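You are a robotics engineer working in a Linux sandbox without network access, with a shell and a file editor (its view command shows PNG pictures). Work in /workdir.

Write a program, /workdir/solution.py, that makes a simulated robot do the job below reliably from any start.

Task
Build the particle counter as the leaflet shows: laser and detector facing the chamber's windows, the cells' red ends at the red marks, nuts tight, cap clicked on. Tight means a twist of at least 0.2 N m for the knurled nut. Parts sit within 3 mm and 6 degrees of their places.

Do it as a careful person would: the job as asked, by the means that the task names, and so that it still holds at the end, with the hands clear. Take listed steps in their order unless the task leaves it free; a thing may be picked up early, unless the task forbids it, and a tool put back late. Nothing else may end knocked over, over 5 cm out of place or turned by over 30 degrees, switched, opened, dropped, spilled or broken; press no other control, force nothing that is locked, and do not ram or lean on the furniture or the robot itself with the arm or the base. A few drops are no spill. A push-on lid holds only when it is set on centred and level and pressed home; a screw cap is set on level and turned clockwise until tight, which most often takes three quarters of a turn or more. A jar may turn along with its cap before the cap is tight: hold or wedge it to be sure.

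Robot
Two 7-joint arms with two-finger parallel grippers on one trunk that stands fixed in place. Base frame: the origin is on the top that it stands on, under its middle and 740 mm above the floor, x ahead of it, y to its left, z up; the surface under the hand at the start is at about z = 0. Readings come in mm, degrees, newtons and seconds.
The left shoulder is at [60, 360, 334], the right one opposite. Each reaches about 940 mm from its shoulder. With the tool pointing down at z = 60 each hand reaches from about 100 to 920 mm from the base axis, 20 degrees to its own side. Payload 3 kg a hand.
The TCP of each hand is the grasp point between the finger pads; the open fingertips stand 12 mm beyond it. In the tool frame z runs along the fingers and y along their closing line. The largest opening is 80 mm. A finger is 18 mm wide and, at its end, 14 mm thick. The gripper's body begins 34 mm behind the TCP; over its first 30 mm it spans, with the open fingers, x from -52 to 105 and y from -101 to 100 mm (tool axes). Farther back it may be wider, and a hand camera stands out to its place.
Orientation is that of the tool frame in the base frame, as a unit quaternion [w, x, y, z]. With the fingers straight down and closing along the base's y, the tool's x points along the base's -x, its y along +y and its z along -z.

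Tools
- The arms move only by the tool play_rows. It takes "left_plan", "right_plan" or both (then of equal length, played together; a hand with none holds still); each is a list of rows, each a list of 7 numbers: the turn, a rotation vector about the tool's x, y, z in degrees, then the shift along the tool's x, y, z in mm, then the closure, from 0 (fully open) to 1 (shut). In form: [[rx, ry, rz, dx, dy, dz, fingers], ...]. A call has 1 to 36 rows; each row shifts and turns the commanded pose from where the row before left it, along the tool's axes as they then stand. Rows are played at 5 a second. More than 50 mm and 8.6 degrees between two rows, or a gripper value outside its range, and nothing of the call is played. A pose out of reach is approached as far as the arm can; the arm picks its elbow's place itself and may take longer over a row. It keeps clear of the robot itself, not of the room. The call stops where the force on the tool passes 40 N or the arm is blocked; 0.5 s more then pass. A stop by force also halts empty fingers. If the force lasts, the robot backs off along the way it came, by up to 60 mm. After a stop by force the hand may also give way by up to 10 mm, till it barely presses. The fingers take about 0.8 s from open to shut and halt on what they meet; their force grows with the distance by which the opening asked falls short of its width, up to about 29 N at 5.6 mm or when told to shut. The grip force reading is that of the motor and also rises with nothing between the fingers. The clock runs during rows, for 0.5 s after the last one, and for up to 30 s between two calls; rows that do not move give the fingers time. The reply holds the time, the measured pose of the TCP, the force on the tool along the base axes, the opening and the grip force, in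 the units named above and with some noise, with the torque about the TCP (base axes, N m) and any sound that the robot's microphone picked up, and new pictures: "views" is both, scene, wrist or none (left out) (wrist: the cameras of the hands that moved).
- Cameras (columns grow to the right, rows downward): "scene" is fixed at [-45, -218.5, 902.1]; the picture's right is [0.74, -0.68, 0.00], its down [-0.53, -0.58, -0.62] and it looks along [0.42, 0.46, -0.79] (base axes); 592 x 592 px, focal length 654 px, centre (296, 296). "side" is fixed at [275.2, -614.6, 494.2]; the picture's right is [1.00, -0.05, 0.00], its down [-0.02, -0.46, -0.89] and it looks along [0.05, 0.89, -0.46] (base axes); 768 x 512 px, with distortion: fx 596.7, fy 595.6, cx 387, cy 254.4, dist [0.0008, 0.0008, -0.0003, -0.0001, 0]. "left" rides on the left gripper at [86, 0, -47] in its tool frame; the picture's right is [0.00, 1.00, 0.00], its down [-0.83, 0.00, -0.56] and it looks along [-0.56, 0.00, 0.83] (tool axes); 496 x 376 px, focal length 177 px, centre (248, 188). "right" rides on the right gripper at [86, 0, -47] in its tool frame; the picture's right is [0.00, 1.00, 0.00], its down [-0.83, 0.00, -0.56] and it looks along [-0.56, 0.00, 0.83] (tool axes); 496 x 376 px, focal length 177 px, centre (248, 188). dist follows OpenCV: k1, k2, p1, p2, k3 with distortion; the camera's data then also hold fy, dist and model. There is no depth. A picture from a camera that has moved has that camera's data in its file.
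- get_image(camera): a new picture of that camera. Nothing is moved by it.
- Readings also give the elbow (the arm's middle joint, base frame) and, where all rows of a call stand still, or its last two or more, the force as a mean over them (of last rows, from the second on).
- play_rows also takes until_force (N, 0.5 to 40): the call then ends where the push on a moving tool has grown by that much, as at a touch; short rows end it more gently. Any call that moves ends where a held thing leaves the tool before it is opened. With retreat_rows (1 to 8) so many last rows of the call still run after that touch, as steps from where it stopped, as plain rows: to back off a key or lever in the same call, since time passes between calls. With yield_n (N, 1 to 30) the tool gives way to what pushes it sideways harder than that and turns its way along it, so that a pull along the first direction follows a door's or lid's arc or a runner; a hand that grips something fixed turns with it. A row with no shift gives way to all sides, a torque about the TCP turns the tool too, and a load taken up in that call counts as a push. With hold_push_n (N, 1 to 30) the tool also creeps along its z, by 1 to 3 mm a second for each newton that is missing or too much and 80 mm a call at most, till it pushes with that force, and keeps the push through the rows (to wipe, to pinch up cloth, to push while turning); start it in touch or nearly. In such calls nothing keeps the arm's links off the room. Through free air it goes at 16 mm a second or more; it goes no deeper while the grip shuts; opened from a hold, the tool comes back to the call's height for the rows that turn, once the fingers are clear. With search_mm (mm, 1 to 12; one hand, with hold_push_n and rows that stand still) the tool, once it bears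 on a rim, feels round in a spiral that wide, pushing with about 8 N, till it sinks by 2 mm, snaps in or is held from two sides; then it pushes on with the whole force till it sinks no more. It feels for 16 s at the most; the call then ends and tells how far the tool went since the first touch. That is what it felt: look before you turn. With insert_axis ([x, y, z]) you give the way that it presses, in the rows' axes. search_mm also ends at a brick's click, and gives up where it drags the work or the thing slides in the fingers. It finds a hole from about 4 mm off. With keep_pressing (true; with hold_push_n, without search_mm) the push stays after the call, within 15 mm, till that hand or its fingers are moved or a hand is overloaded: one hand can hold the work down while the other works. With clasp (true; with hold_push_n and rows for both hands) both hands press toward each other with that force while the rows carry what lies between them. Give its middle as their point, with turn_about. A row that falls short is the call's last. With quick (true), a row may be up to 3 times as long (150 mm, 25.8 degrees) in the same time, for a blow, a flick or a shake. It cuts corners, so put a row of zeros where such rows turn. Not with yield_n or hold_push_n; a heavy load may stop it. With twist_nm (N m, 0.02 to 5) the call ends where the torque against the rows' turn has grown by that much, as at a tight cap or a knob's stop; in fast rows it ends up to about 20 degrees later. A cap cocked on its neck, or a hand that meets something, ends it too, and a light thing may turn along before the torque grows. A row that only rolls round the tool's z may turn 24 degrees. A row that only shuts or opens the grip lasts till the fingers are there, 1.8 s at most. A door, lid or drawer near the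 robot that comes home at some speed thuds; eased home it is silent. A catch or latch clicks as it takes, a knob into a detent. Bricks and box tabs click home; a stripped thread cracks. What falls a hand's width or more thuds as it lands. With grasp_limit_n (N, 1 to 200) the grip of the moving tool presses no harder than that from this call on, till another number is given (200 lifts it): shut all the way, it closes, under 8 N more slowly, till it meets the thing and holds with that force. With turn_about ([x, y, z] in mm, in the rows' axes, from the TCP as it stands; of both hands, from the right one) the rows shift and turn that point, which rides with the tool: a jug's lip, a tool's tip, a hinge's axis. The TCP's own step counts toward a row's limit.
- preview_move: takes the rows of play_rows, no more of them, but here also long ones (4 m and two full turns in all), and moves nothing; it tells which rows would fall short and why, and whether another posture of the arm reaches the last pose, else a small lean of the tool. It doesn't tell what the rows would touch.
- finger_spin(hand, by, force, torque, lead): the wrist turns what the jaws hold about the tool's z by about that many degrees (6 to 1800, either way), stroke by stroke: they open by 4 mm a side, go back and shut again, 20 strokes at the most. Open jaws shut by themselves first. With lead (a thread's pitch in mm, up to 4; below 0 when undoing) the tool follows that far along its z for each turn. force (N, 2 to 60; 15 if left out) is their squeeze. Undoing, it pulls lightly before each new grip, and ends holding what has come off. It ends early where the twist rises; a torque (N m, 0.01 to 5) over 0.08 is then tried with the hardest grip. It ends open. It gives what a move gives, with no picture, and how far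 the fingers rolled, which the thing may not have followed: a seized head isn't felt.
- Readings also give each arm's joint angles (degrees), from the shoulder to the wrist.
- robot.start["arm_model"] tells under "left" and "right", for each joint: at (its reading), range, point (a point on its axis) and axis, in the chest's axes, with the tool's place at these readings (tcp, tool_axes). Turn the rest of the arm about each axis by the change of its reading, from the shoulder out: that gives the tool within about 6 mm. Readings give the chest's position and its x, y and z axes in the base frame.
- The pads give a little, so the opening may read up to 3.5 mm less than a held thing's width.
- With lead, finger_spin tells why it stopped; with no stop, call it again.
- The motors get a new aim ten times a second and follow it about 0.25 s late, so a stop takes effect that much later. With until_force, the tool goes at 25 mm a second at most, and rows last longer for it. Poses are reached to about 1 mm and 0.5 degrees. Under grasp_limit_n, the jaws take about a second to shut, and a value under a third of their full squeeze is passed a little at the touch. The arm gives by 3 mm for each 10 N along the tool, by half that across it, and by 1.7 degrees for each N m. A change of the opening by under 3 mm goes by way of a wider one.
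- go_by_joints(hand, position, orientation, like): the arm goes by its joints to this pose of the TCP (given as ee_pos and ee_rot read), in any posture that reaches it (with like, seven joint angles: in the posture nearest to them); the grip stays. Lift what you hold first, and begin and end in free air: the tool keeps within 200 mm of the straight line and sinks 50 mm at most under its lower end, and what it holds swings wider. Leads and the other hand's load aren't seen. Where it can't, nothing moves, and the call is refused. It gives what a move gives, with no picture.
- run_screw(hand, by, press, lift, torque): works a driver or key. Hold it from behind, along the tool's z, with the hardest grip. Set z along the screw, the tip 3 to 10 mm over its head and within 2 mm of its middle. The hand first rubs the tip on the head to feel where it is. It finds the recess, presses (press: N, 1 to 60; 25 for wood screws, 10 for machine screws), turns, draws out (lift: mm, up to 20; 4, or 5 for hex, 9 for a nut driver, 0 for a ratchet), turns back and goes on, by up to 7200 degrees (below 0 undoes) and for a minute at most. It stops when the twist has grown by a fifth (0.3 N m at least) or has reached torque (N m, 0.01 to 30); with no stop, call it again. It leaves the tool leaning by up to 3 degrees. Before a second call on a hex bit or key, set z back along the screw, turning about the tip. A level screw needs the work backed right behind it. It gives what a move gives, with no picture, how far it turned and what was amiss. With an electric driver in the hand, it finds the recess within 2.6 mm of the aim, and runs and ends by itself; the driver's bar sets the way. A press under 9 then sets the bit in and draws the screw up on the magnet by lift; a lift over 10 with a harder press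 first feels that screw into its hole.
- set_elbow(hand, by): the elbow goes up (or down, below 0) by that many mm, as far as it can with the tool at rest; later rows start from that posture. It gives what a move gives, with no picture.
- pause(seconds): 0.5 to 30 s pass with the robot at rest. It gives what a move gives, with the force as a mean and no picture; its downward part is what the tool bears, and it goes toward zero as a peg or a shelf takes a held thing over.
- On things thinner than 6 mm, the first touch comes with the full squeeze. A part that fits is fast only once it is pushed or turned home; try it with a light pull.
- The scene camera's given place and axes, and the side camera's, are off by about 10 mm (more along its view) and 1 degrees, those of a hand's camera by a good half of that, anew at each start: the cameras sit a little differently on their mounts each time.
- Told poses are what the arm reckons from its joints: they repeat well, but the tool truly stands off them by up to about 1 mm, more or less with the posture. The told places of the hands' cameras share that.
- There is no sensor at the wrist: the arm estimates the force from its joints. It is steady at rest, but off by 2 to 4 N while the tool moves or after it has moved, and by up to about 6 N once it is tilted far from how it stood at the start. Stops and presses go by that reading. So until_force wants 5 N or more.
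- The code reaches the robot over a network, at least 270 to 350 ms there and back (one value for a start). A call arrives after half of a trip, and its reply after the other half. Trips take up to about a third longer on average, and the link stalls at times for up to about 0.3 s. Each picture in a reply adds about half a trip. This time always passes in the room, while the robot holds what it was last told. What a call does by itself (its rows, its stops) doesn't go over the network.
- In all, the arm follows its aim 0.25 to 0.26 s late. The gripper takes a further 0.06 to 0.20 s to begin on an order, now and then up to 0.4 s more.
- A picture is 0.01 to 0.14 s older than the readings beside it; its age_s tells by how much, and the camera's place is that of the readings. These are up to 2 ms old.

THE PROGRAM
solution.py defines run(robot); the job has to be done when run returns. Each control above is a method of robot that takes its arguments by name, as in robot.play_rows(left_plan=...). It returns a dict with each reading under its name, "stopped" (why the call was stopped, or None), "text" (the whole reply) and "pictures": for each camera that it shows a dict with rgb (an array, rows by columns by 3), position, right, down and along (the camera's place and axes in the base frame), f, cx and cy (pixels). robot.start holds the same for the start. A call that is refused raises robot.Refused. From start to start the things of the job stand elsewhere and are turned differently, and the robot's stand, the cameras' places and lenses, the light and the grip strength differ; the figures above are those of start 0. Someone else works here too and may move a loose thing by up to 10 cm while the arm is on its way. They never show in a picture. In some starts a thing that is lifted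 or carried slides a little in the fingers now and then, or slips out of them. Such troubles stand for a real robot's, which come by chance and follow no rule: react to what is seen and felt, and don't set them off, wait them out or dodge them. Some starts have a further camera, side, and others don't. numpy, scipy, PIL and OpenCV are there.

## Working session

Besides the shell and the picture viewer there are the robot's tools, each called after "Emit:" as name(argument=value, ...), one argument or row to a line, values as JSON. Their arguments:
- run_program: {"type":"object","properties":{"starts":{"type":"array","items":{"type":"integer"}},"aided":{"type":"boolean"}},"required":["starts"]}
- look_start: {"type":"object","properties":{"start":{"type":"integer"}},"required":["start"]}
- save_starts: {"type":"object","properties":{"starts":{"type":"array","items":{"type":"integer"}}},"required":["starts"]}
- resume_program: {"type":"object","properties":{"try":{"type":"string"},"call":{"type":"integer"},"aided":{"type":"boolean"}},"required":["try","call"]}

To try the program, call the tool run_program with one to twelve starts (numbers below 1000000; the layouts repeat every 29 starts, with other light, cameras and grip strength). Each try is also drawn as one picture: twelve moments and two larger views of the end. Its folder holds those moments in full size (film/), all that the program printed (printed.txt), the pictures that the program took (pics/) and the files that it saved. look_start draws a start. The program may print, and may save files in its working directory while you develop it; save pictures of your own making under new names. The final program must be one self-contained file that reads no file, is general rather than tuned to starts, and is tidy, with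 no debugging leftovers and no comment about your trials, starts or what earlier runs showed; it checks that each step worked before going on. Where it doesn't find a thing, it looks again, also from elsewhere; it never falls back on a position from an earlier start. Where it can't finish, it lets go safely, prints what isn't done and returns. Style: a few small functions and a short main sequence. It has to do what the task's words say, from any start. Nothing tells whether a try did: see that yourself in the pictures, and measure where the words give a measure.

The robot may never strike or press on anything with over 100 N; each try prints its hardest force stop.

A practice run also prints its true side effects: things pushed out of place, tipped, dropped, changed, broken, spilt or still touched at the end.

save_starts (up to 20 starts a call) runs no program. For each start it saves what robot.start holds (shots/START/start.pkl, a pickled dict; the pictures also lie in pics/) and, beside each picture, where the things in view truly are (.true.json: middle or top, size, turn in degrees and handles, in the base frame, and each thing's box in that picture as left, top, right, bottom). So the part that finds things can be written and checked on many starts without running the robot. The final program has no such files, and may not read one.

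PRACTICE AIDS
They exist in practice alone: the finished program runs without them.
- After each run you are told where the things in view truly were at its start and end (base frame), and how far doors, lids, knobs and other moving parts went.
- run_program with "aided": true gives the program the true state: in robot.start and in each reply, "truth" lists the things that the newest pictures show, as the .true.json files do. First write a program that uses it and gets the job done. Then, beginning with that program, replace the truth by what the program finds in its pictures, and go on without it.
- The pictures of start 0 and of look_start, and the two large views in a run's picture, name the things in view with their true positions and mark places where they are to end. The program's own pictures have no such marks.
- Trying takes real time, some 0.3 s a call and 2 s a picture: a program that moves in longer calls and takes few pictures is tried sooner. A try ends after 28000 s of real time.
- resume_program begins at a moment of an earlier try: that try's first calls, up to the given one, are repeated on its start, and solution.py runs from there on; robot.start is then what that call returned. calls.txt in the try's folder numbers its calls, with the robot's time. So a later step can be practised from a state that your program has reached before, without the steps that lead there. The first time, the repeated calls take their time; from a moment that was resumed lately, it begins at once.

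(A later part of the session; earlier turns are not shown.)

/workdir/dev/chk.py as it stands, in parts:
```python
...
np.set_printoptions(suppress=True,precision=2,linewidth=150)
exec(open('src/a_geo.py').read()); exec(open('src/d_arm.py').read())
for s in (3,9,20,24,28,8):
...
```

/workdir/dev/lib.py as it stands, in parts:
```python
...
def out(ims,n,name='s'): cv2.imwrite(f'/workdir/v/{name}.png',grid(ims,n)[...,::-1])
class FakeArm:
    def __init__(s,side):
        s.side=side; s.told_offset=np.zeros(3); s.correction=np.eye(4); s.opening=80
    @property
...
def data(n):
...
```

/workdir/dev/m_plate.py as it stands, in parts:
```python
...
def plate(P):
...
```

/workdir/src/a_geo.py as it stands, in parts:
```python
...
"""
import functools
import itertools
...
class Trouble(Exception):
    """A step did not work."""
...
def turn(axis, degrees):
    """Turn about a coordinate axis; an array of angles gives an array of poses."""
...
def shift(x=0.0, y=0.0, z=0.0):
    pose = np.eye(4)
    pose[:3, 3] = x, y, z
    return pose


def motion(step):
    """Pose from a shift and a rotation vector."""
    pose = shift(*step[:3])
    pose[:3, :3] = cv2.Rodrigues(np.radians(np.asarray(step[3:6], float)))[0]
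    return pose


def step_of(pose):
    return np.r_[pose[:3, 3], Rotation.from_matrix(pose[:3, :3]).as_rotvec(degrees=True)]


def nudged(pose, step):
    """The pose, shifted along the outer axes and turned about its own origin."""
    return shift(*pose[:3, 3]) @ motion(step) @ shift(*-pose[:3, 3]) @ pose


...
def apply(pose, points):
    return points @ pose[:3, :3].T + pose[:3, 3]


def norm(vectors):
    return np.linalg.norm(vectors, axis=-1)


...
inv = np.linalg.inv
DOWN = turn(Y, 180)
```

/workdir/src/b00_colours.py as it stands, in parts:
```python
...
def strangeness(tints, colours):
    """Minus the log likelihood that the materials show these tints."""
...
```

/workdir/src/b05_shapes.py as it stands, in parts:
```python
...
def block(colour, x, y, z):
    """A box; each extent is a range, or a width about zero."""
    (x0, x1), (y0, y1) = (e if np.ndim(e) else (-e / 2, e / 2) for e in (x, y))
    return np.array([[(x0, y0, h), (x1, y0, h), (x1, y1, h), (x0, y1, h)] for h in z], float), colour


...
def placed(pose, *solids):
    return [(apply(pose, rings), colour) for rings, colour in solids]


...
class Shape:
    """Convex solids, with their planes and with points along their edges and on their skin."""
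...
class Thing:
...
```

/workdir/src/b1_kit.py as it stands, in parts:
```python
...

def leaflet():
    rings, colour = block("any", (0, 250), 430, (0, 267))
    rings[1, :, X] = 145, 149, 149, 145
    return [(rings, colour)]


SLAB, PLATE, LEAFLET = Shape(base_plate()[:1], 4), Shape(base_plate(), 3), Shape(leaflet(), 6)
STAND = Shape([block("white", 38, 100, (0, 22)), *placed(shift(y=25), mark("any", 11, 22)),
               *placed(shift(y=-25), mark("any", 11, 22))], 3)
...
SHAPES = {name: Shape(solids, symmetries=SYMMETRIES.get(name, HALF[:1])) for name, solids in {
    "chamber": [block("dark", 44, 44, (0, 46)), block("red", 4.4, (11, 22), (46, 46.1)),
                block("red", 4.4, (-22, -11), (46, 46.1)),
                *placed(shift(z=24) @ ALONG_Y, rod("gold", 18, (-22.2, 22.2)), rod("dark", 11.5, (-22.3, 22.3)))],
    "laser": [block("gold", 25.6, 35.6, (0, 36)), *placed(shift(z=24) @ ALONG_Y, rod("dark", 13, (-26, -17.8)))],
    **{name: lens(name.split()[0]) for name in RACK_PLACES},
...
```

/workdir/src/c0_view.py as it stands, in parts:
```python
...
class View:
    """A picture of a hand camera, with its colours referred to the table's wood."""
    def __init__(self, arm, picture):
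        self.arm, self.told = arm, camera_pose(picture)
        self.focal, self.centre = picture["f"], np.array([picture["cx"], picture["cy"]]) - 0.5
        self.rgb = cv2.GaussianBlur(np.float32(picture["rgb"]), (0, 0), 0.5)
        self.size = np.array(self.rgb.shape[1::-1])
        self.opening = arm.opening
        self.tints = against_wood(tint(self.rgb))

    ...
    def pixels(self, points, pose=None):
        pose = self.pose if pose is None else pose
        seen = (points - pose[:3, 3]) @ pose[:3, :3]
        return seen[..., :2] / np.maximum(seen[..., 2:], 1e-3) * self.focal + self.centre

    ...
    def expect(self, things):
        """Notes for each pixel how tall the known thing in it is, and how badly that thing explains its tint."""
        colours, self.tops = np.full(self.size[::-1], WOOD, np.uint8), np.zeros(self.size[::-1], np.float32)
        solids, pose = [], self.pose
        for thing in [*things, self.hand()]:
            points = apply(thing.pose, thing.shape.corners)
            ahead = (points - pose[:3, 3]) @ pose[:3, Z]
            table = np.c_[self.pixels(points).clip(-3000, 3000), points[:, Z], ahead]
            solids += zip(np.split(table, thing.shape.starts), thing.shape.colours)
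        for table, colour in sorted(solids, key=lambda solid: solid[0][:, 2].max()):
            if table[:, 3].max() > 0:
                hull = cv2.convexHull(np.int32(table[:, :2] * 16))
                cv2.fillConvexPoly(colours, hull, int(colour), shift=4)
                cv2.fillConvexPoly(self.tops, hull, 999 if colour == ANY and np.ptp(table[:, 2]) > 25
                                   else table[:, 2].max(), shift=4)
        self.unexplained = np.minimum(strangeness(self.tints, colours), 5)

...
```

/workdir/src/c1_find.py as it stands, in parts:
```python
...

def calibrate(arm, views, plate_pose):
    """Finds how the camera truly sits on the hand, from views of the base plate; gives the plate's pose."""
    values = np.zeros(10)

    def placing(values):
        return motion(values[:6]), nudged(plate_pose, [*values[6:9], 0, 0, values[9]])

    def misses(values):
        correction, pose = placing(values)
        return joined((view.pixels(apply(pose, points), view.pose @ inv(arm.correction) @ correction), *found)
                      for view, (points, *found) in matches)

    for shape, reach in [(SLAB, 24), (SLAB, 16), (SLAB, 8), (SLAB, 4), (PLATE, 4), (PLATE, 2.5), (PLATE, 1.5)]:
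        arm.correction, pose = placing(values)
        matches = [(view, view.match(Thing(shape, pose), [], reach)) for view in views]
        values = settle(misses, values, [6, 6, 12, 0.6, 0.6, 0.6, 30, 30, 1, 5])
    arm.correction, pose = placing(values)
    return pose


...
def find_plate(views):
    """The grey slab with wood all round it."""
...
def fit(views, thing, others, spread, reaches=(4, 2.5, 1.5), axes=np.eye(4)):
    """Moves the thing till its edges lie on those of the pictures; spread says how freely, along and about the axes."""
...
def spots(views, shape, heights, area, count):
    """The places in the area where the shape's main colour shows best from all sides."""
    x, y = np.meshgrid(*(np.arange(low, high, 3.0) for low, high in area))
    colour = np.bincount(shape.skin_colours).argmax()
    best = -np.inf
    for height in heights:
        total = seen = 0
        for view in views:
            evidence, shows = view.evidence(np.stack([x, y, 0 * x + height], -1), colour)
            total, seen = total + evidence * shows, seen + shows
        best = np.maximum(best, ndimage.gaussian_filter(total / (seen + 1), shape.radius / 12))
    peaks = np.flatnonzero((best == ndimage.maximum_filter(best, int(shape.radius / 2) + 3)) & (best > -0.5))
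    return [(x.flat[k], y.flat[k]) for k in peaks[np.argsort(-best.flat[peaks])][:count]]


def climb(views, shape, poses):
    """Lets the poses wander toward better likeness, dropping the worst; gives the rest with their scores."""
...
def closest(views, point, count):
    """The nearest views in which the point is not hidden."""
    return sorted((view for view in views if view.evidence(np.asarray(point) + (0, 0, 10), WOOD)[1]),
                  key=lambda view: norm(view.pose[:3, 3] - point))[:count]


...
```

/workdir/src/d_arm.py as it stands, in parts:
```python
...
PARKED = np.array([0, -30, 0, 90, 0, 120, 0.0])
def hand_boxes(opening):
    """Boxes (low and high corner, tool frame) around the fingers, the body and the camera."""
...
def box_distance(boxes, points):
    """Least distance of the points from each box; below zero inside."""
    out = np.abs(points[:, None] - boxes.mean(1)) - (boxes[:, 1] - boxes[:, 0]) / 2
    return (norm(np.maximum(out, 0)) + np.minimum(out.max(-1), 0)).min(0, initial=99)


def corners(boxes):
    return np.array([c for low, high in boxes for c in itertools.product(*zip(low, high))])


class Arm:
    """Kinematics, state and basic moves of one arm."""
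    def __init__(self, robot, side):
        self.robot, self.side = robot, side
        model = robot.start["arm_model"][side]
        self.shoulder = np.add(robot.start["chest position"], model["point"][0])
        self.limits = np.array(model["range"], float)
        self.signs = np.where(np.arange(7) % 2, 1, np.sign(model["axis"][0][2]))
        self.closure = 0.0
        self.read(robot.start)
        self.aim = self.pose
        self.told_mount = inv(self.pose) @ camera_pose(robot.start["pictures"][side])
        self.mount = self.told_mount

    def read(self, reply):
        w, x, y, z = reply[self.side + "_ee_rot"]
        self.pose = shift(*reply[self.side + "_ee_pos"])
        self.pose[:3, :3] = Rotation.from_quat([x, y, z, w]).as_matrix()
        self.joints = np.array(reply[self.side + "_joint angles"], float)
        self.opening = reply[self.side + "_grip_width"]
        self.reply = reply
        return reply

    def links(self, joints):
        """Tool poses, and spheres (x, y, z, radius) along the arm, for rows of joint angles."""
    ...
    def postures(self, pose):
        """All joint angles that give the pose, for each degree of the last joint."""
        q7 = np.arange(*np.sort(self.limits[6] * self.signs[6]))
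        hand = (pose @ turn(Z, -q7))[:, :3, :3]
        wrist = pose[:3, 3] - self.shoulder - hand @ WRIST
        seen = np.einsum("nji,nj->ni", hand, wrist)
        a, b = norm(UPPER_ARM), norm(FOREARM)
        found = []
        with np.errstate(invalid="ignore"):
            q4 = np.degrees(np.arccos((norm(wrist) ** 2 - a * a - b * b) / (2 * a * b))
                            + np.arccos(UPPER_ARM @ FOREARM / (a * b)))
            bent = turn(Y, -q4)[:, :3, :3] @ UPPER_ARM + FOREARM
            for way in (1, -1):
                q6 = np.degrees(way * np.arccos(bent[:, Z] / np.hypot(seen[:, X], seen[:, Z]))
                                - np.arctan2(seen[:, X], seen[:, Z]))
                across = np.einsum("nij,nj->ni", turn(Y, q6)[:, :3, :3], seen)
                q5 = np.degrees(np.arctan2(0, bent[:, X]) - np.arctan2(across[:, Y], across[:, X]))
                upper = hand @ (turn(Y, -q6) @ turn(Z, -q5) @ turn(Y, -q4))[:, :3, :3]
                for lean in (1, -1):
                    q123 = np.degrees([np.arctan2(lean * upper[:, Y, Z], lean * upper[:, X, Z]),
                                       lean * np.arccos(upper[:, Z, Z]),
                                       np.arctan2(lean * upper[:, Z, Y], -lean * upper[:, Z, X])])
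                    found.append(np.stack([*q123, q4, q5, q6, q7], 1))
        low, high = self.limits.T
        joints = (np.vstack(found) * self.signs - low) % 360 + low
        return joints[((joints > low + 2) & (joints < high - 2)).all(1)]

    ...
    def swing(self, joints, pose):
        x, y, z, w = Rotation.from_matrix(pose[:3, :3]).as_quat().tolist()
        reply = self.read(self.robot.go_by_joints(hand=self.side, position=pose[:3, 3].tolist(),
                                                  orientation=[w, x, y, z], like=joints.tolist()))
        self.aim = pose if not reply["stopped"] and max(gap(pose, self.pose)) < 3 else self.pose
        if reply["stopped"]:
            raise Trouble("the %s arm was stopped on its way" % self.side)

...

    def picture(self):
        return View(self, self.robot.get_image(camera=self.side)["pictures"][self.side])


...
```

View /workdir/v/s.png

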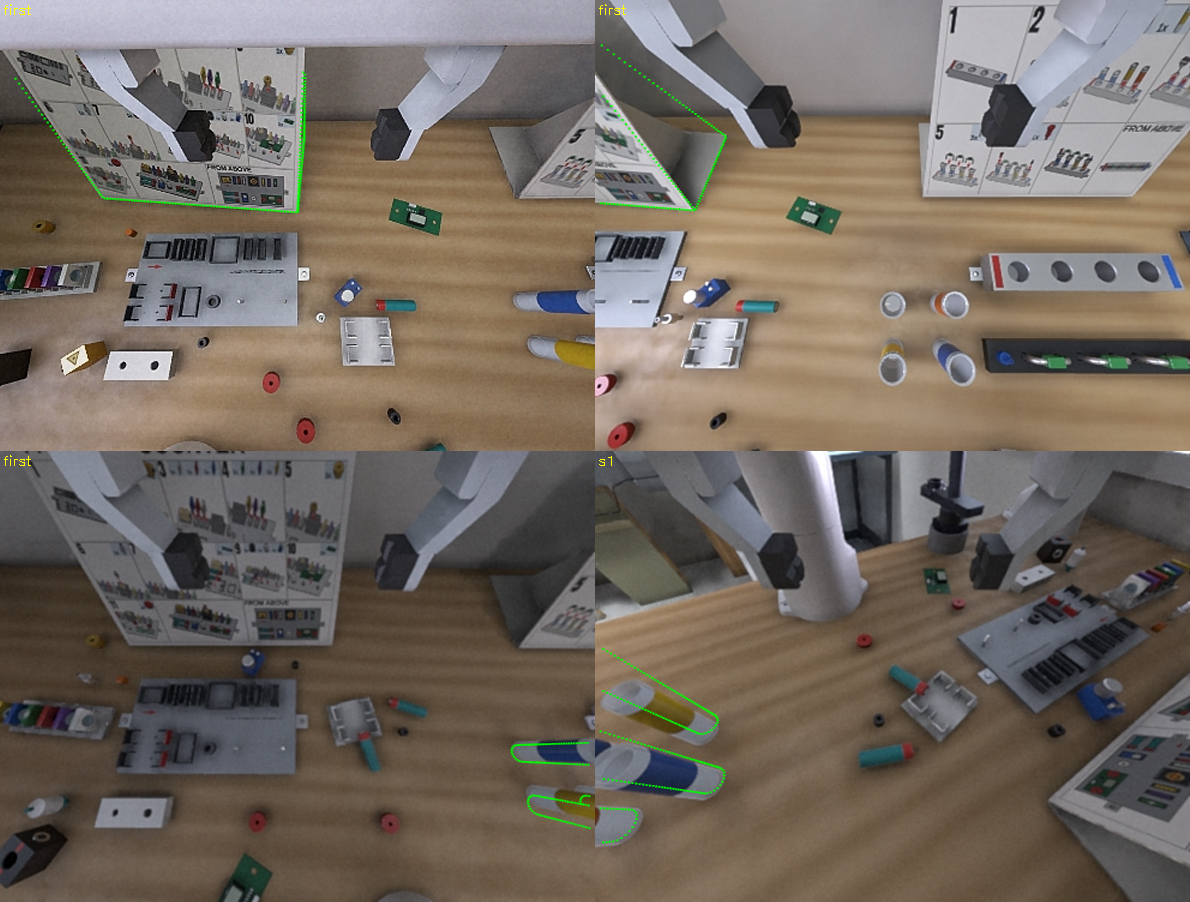

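```bash
cd /workdir && python - <<'E'
s=open('src/b1_kit.py').read()
a=s.index('def leaflet():'); b=s.index('SLAB, PLATE')
s=s[:a]+'''def leaflet(colour):
    rings, _ = block(colour, (0, 185), 420, (0, 268))
    rings[1, :, X] = 137, 141, 141, 137
    return [(rings, colour)]


'''+s[b:]
s=s.replace('Shape(leaflet(), 6)','Shape(leaflet("white"), 5)')
s=s.replace('''STAND = Shape(''','''BENCH_END, BENCH_BACK = 580, 420
NEXT_KIT = Shape([block("any", (-150, -30), (-655, -532), (0, 115)), block("any", (-150, 50), (-900, -690), (0, 110)),
                  *placed(shift(160, -825), *leaflet("any"))], 8)
ARM_FOOT = Shape([block("any", (-150, 35), 184, (0, 26)), rod("any", (150, 120), (0, 140)), block("any", (-130, 0), 130, (0, 110)),
                  rod("any", 122, (140, 260)), rod("any", 200, (260, 400))], 6)
POST = Shape([rod("any", 98, (0, 60)), rod("any", 50, (60, 90)), block("any", (-60, 58), 54, (85, 110)),
              block("any", (-80, 10), 60, (110, 400))], 5)
STAND = Shape(''')
open('src/b1_kit.py','w').write(s)
s=open('src/c0_view.py').read()
s=s.replace('np.minimum(strangeness(self.tints, colours), 5)','np.minimum(strangeness(self.tints, colours), 7)')
open('src/c0_view.py','w').write(s)
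s=open('src/c1_find.py').read()
s=s.replace('''        best = np.maximum(best, ndimage.gaussian_filter(total / (seen + 1), shape.radius / 12))''','''        core, around = (ndimage.gaussian_filter(total / (seen + 1), shape.radius / k) for k in (14, 3))
        best = np.maximum(best, core - around.clip(-0.3, 1))''')
s=s.replace('& (best > -0.5))','& (best > -0.2))')
s=s.replace('''np.asarray(point) + (0, 0, 10), WOOD)[1]),''','''np.asarray(point) + (0, 0, 15), WOOD)[1]),''')
s=s.replace('''def calibrate(arm, views, plate_pose):
    """Finds how the camera truly sits on the hand, from views of the base plate; gives the plate's pose."""
    values = np.zeros(10)

    def placing(values):
        return motion(values[:6]), nudged(plate_pose, [*values[6:9], 0, 0, values[9]])
''','''def calibrate(arm, views, plate_pose):
    """Finds how the camera truly sits on the hand, from views of the base plate; gives the plate's pose."""
    values = np.zeros(12)

    def placing(values):
        return motion(values[:6]), nudged(plate_pose, values[6:])
''').replace('[6, 6, 12, 0.6, 0.6, 0.6, 30, 30, 1, 5]','[6, 6, 12, 0.6, 0.6, 0.6, 30, 30, 0.3, 0.005, 0.005, 1]')
s+='''def find_leaflet(views, plate, others):
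    """The white wedge behind the base plate."""
    for view in views:
        view.expect(others)
    starts = [plate.pose @ shift(150, y) for y in (-80, 0, 80)]
    thing = Thing(LEAFLET, climb(views, LEAFLET, np.array(starts))[0][1])
    fit(views, thing, others, (30, 30, 0, 0, 0, 5), (14, 10, 6, 4, 2))
    return thing


'''
open('src/c1_find.py','w').write(s)
s=open('src/d_arm.py').read()
s=s.replace('''        self.mount = self.told_mount

''','''        self.correction, self.told_offset, self.offset = np.eye(4), np.zeros(3), np.zeros(3)

    @property
    def mount(self):
        return self.told_mount @ self.correction

''')
s=s.replace('''        self.closure = 0.0
        self.read''','''        self.closure, self.offset = 0.0, np.zeros(3)
        self.read''').replace('self.correction, self.told_offset, self.offset = np.eye(4), np.zeros(3), np.zeros(3)','self.correction, self.told_offset = np.eye(4), np.zeros(3)')
s=s.replace('''shift(*reply[self.side + "_ee_pos"])''','''shift(*self.offset + reply[self.side + "_ee_pos"])''')
s=s.replace('position=pose[:3, 3].tolist(),','position=(pose[:3, 3] - self.offset).tolist(),')
s=s.replace('self.limits[6] * self.signs[6]))','self.limits[6] * self.signs[6]), 2)').replace('for each degree of the last joint','in steps of the last joint')
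s=s.replace('''    def picture(self):''','''    def align(self, views):
        """Makes the told places of the camera agree with those of the tool."""
        matrix = np.vstack([np.c_[view.told[:3, :3], np.eye(3)] for view in views])
        apart = np.concatenate([view.tool[:3, 3] - view.told[:3, 3] for view in views])
        self.told_offset = np.linalg.lstsq(matrix, apart, rcond=0.02)[0][3:]
        self.told_mount = motion(np.mean([step_of(inv(view.tool) @ shift(*self.told_offset) @ view.told)
                                          for view in views], 0))

    def shift_frame(self, offset):
        """Lets this arm's positions agree with the common frame."""
        self.offset, self.told_offset = self.offset + offset, self.told_offset + offset
        self.pose, self.aim = shift(*offset) @ self.pose, shift(*offset) @ self.aim

    def picture(self):''')
open('src/d_arm.py','w').write(s)
s=open('src/c0_view.py').read()
s=s.replace('self.opening = arm.opening','self.tool, self.opening = arm.pose, arm.opening')
open('src/c0_view.py','w').write(s)
E
sed -i 's/s.side=side; s.told_offset/s.side=side; s.pose=None; s.told_offset/' dev/lib.py
cat > src/e_plan.py <<'E'
# ---------------------------------------------------------------- room to move

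class Room:
    """The free room of one arm among the things, the walls and the other arm."""

    def __init__(self, arm, other, things, plate):
        self.arm, self.other = arm, other.links(other.joints)[1][0]
        self.points = np.vstack([apply(t.pose, np.vstack([t.shape.edge_points, t.shape.skin])) for t in things])
        self.tree = cKDTree(self.points[self.points[:, Z] > 20])
        self.walls = plate.pose[:2, 3] + (BENCH_BACK, BENCH_END)

    def hand_gap(self, pose, boxes, below=0.0):
        """Least room round the hand; what lies lower than its lowest point by more than below doesn't count."""
        reach = apply(pose, corners(boxes))
        low, high = reach.min(0) - (20, 20, below), reach.max(0) + 20
        near = apply(inv(pose), self.points[((self.points > low) & (self.points < high)).all(1)])
        near = near[((near > boxes[:, 0].min(0) - 20) & (near < boxes[:, 1].max(0) + 20)).all(1)]
        gaps = np.minimum(box_distance(boxes, near), 20) - 3 * (boxes[:, 1, Z] < -25)
        return min(gaps.min(), (self.walls - reach[:, :2]).min() - 15, 20 if low[Z] + below > 0 else -1)

    def arm_gaps(self, joints):
        """Least room round the arm's links, for rows of joint angles."""
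        spheres = self.arm.links(joints)[1][:, 2:]
        centres, radii = spheres[..., :3], spheres[..., 3]
        gaps = np.minimum(self.tree.query(centres[:, 1:], distance_upper_bound=130)[0] - radii[:, 1:], 50).min(1)
        others = norm(centres[:, :, None] - self.other[:, :3]) - self.other[:, 3]
        for room in (others.min(-1), (self.walls - centres[..., :2]).min(-1), centres[..., Z] - 30):
            gaps = np.minimum(gaps, (room - radii).min(1))
        return gaps

    def posture(self, pose, near=None, pull=200):
        """The cost and joint angles of the best clear posture for the pose."""
        joints = self.arm.postures(pose)
        if not len(joints):
            return np.inf, None
        cost = self.arm.strain(joints) + (0 if near is None else (np.abs(joints - near).max(1) / pull) ** 2)
        joints, cost = joints[np.argsort(cost)[:80]], np.sort(cost)[:80]
        gaps = self.arm_gaps(joints)
        cost = np.where(gaps > -15, cost + (np.minimum(gaps - 10, 0) / 15) ** 2, np.inf)
        return cost.min(), joints[cost.argmin()] if np.isfinite(cost.min()) else None

    def is_clear(self, start, goal, boxes):
        """Whether the arm can go straight from one posture to the other."""
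        line = np.linspace(start, goal, int(np.abs(goal - start).max() / 4) + 4)
        arm, poses = self.arm_gaps(line), self.arm.links(line)[0]
        if arm.min() < min(arm[0] - 3, arm[-1] - 3, 5):
            return False
        ends = np.minimum([self.hand_gap(pose, boxes, 20) for pose in poses[[0, -1]]], 12) - 1.5
        away = [norm(poses[:, :3, 3] - pose[:3, 3]) / 10 + end for pose, end in zip(poses[[0, -1]], ends)]
        wanted = np.minimum(np.min(away, 0), 10.5)
        return all(self.hand_gap(pose, boxes, 20) > gap_ for pose, gap_ in zip(poses[1:-1], wanted[1:-1]))

    def routes(self, start, goal, boxes):
        """Clear lists of postures from the start to the goal, the lowest first."""
        def raised(joints, rise):
            pose = self.arm.links(joints)[0][0]
            return self.posture(shift(z=rise) @ pose, joints, 15)[1]

        vias = [[]]
        for rise in (50, 120, 220):
            a, b = raised(start, rise), raised(goal, rise)
            vias += [[a], [b], [a, b]]
        high = [np.r_[joints[0], PARKED[1:6], joints[6]] for joints in (start, goal)]
        vias += [[a, PARKED, b], [a, *high, b], [raised(start, 120), PARKED, raised(goal, 120)]]
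        for via in vias:
            way = [start, *via, goal]
            if all(joints is not None for joints in via) and all(self.is_clear(*leg, boxes) for leg in zip(way, way[1:])):
                yield way[1:]

    def travel(self, joints, pose, boxes):
        """Brings the arm into the posture, which gives the pose, by a clear way."""
        for _ in range(3):
            for way in self.routes(self.arm.joints, joints, boxes):
                start = self.arm.joints
                if all(self.leg(via, pose if via is joints else None) for via in way):
                    return
                if start is not self.arm.joints:
                    break
        raise Trouble("the %s arm finds no way" % self.arm.side)

    def leg(self, joints, pose=None, splits=2):
        """One straight way of the joints; the robot takes a wide curve only in pieces."""
        try:
            self.arm.swing(joints, self.arm.links(joints)[0][0] if pose is None else pose)
            return True
        except self.arm.robot.Refused:
            if not splits or np.abs(joints - self.arm.joints).max() < 20:
                return False
            return self.leg((self.arm.joints + joints) / 2, None, splits - 1) and self.leg(joints, pose, splits - 1)

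    def reach(self, options, boxes):
        """Goes to the best of several (cost, pose) that it can reach; tells whether it did."""
        ranked = []
        for cost, pose in sorted(options, key=lambda option: option[0]):
            if len(ranked) > 2 and cost > sorted(entry[0] for entry in ranked)[2]:
                break
            strain, joints = self.posture(pose, self.arm.joints)
            if strain < 12 and self.hand_gap(pose, boxes, 20) > 10:
                ranked.append((cost + strain, joints, pose))
        for _, joints, pose in sorted(ranked, key=lambda entry: entry[0])[:3]:
            with contextlib.suppress(Trouble):
                self.travel(joints, pose, boxes)
                return True
        return False


def viewpoints(arm, point, distance, azimuth, dip):
    """(cost, tool pose) for looking at the point, about from that direction."""
    return [((swing / 30) ** 2 + (tilt / 12) ** 2 + (farther / 50) ** 2,
             shift(*point) @ turn(Z, azimuth + swing) @ turn(Y, dip + tilt) @ shift(-distance - farther)
             @ turn(Y, 90) @ turn(Z, 90) @ inv(arm.mount))
            for swing in range(-75, 76, 15) for tilt in (-24, -12, 0, 12) for farther in (0, 50, 100)]


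E
sed -i 's/^import functools/import contextlib\nimport functools/' src/a_geo.py
cat > src/f0_survey.py <<'E'
# ---------------------------------------------------------------- the bench

SEARCH_ORDER = ["board", "chamber", "laser", "pump", "cell 1", "cell 2", "nut 1", "nut 2", "sleeve", "capsule",
                "spacer 1", "spacer 2", "cap", "jet"]


def shape_of(name):
    return SHAPES[name.rstrip(" 12")]


class Bench:
    """The two arms, and where everything stands."""

    def __init__(self, robot):
        self.arms = [Arm(robot, side) for side in ("left", "right")]
        self.plate = Thing(PLATE, shift(370, 2000))
        self.things = {"post": Thing(POST, np.eye(4)),
                       **{arm.side: Thing(ARM_FOOT, shift(*arm.shoulder[:2])) for arm in self.arms}}

    def others(self, *names):
        return [thing for name, thing in self.things.items() if name not in names]

    def room(self, arm, *without):
        return Room(arm, self.arms[arm is self.arms[0]], self.others(*without), self.plate)

    def park(self, arm):
        if np.abs(arm.joints - PARKED).max() > 10:
            self.room(arm).travel(PARKED, arm.links(PARKED)[0][0], hand_boxes(arm.opening))

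    def look(self, arm, options):
        """A list with the picture from the best of the (cost, pose) options; empty if none can be reached."""
        self.park(self.arms[arm is self.arms[0]])
        return [arm.picture()] if self.room(arm).reach(options, hand_boxes(arm.opening)) else []

    def area(self):
        return (20, 640), (self.plate.pose[Y, 3] - 525, self.plate.pose[Y, 3] + 540)

    def overview(self):
        """Finds the base plate and the leaflet from high up."""
        views = []
        for arm, y in zip(self.arms, (200, -200)):
            views += self.look(arm, [(0, shift(400, y, 330) @ turn(Y, 15) @ DOWN)])
        self.plate.pose, score = find_plate(views)
        if score < 0.5:
            raise Trouble("the base plate was not found")
        self.things.update(plate=self.plate, neighbour=Thing(NEXT_KIT, self.plate.pose))
        self.things["leaflet"] = find_leaflet(views, self.plate, self.others())
        return views

    def calibrate(self, arm):
        """Looks at the base plate from all round, to learn the camera's mount and the arm's offset."""
        views, side = [], np.sign(arm.shoulder[Y])
        for y, z, yaw in [(100, 170, 0), (-100, 170, 0), (0, 95, 80), (0, 95, 0), (0, 95, -80), (0, 95, -165)]:
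            views += self.look(arm, [((swing / 20) ** 2 + (nearer / 25) ** 2, self.plate.pose @ shift(-20, side * (y + nearer), z)
                                      @ turn(Z, side * yaw + swing) @ DOWN)
                                     for swing in range(-40, 41, 20) for nearer in range(0, 200, 25)])
        arm.align(views)
        pose = calibrate(arm, views, self.plate.pose)
        if not any(other.offset.any() for other in self.arms):
            self.plate.pose = shift(*pose[:2, 3]) @ turn(Z, step_of(pose)[5])
        arm.shift_frame(self.plate.pose[:3, 3] - pose[:3, 3])
        return views

    def sweep(self, arm):
        """Pictures of the arm's half of the bench."""
        views, side = [], np.sign(arm.shoulder[Y])
        for x, y, azimuth in [(470, 330, 0), (330, 400, -70), (170, 340, -150), (170, 110, -150), (170, 200, -70)]:
            point = (x, self.plate.pose[Y, 3] + side * y, 0)
            views += self.look(arm, viewpoints(arm, point, 270, side * azimuth, 75))
        return views


E
cat > dev/main_survey.py <<'E'
import pickle,time
_D=[]
_pic=Arm.picture
def _picture(self):
    pic=self.robot.get_image(camera=self.side)["pictures"][self.side]
    _D.append(dict(pic=pic,side=self.side,pose=shift(*-self.offset)@self.pose,opening=self.opening,joints=self.joints,name=_NAME[0]+str(len(_D)))); return View(self,pic)
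Arm.picture=_picture; _NAME=['first']
def run(robot):
    t0=time.time(); c0=time.process_time(); b=Bench(robot)
    try:
        b.overview(); print(step_of(b.things['leaflet'].pose).round(1))
        for arm in b.arms[::-1]:
            _NAME[0]='cal'; n=len(b.calibrate(arm)); _NAME[0]='s'; m=len(b.sweep(arm))
            print(arm.side,n,m,step_of(arm.correction).round(2),arm.offset.round(2),step_of(b.plate.pose).round(2))
    finally:
        pickle.dump(dict(D=_D,start=robot.start),open('D.pkl','wb')); print(round(time.time()-t0),round(time.process_time()-c0))
E
cat > mk.sh <<'E'
#!/bin/sh
cd /workdir; cat src/[a-f]*.py "$@" > solution.py; python -m py_compile solution.py && wc -l solution.py
E
chmod +x mk.sh; ./mk.sh dev/main_survey.py
cat > dev/t8.py <<'E'
exec(open('/workdir/dev/lib.py').read())
for n in ('D3','D8','D9','D20','D24','D28'):
    V,T0,tr=data(n); pl=Thing(PLATE,T0); W=[pl,Thing(NEXT_KIT,T0),Thing(POST,np.eye(4)),Thing(ARM_FOOT,shift(60,360)),Thing(ARM_FOOT,shift(60,-360))]
    lf=find_leaflet([v for v in V if v.name=='first'],pl,W); print(n,step_of(inv(T0)@lf.pose))
def wire(v,things,f=1.3):
    im=cv2.resize(v.raw,None,fx=f,fy=f)
    for t in things:
        P=apply(t.pose,t.shape.edge_points); P=P[(P-v.pose[:3,3])@v.pose[:3,2]>20]
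        for p in v.pixels(P): cv2.circle(im,tuple(((p+.5)*f).astype(int).clip(-9,2000)),0,(0,255,0),-1)
    return im[::-1,::-1]
V=data('D9')[0]; V2=data('S13')[0]
out([wire(V[k],W[2:]) for k in(3,6,13)]+[wire(v,W[2:]) for v in V2 if v.name=='lbase'],2)
E
rm v/s.png; python dev/t8.py
```

```text
1017 solution.py
D3 [182.32 -89.58   0.     0.     0.    39.  ]
D8 [128.29 -75.57   0.    -0.     0.     6.69]
D9 [150.55 -46.94   0.     0.     0.    -1.2 ]
D20 [168.95 -12.81   0.    -0.     0.     0.67]
D24 [161.88 -14.02   0.    -0.     0.     0.5 ]
D28 [150.36  -8.13  -0.    -0.    -0.     0.67]
```

View /workdir/v/s.png

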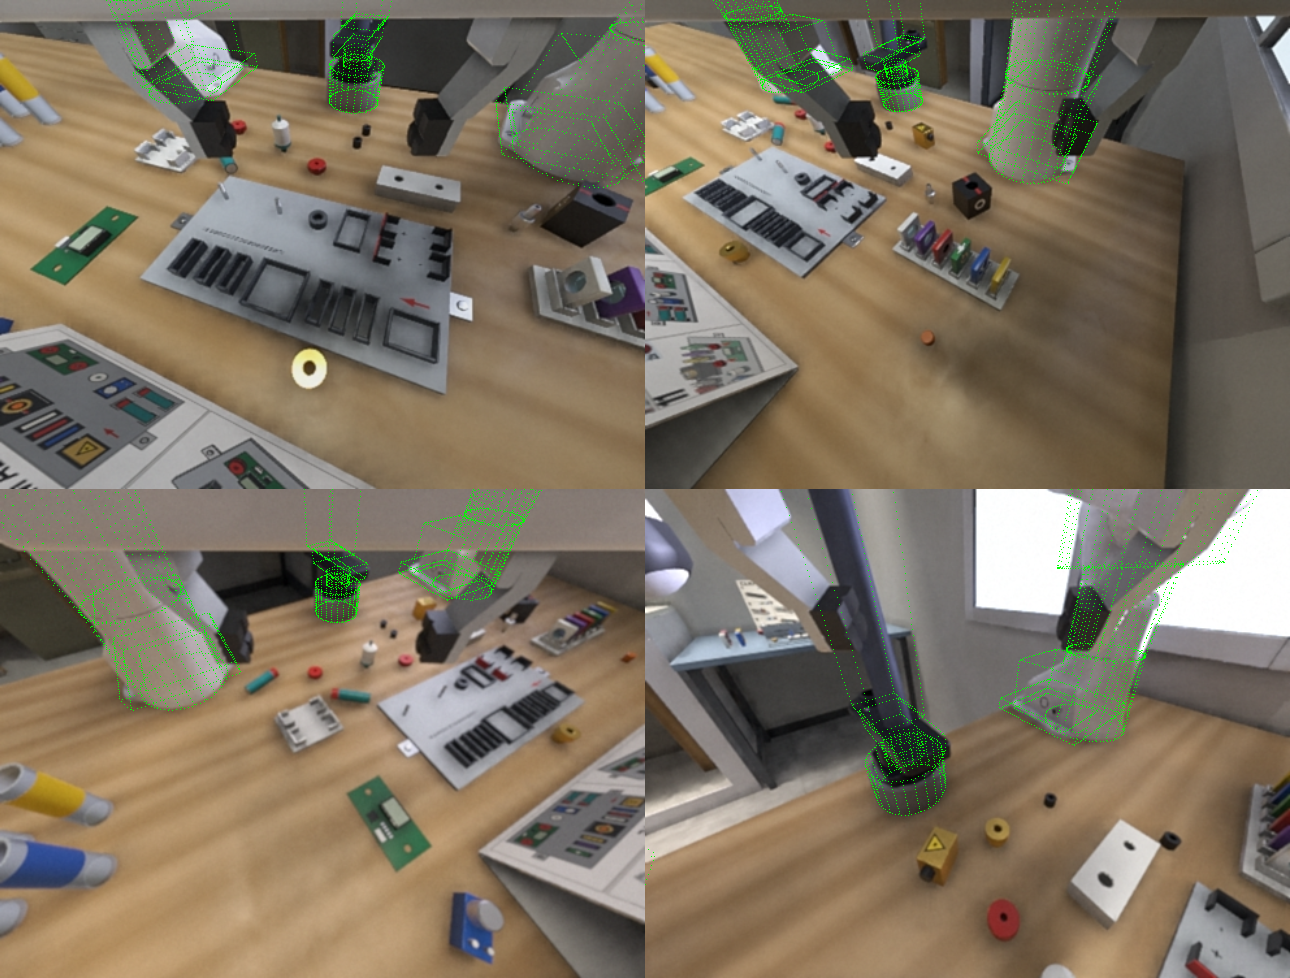

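```bash
cd /workdir; ls; wc -l src/*; cat mk.sh
```

```text
__pycache__
dev
mk.sh
pics
runs
shots
solution.py
src
start0
v
   80 src/a_geo.py
   32 src/b00_colours.py
  133 src/b05_shapes.py
  108 src/b1_kit.py
  133 src/c0_view.py
  177 src/c1_find.py
  152 src/d_arm.py
  114 src/e_plan.py
   72 src/f0_survey.py
 1001 total
#!/bin/sh
cd /workdir; cat src/[a-f]*.py "$@" > solution.py; python -m py_compile solution.py && wc -l solution.py
```

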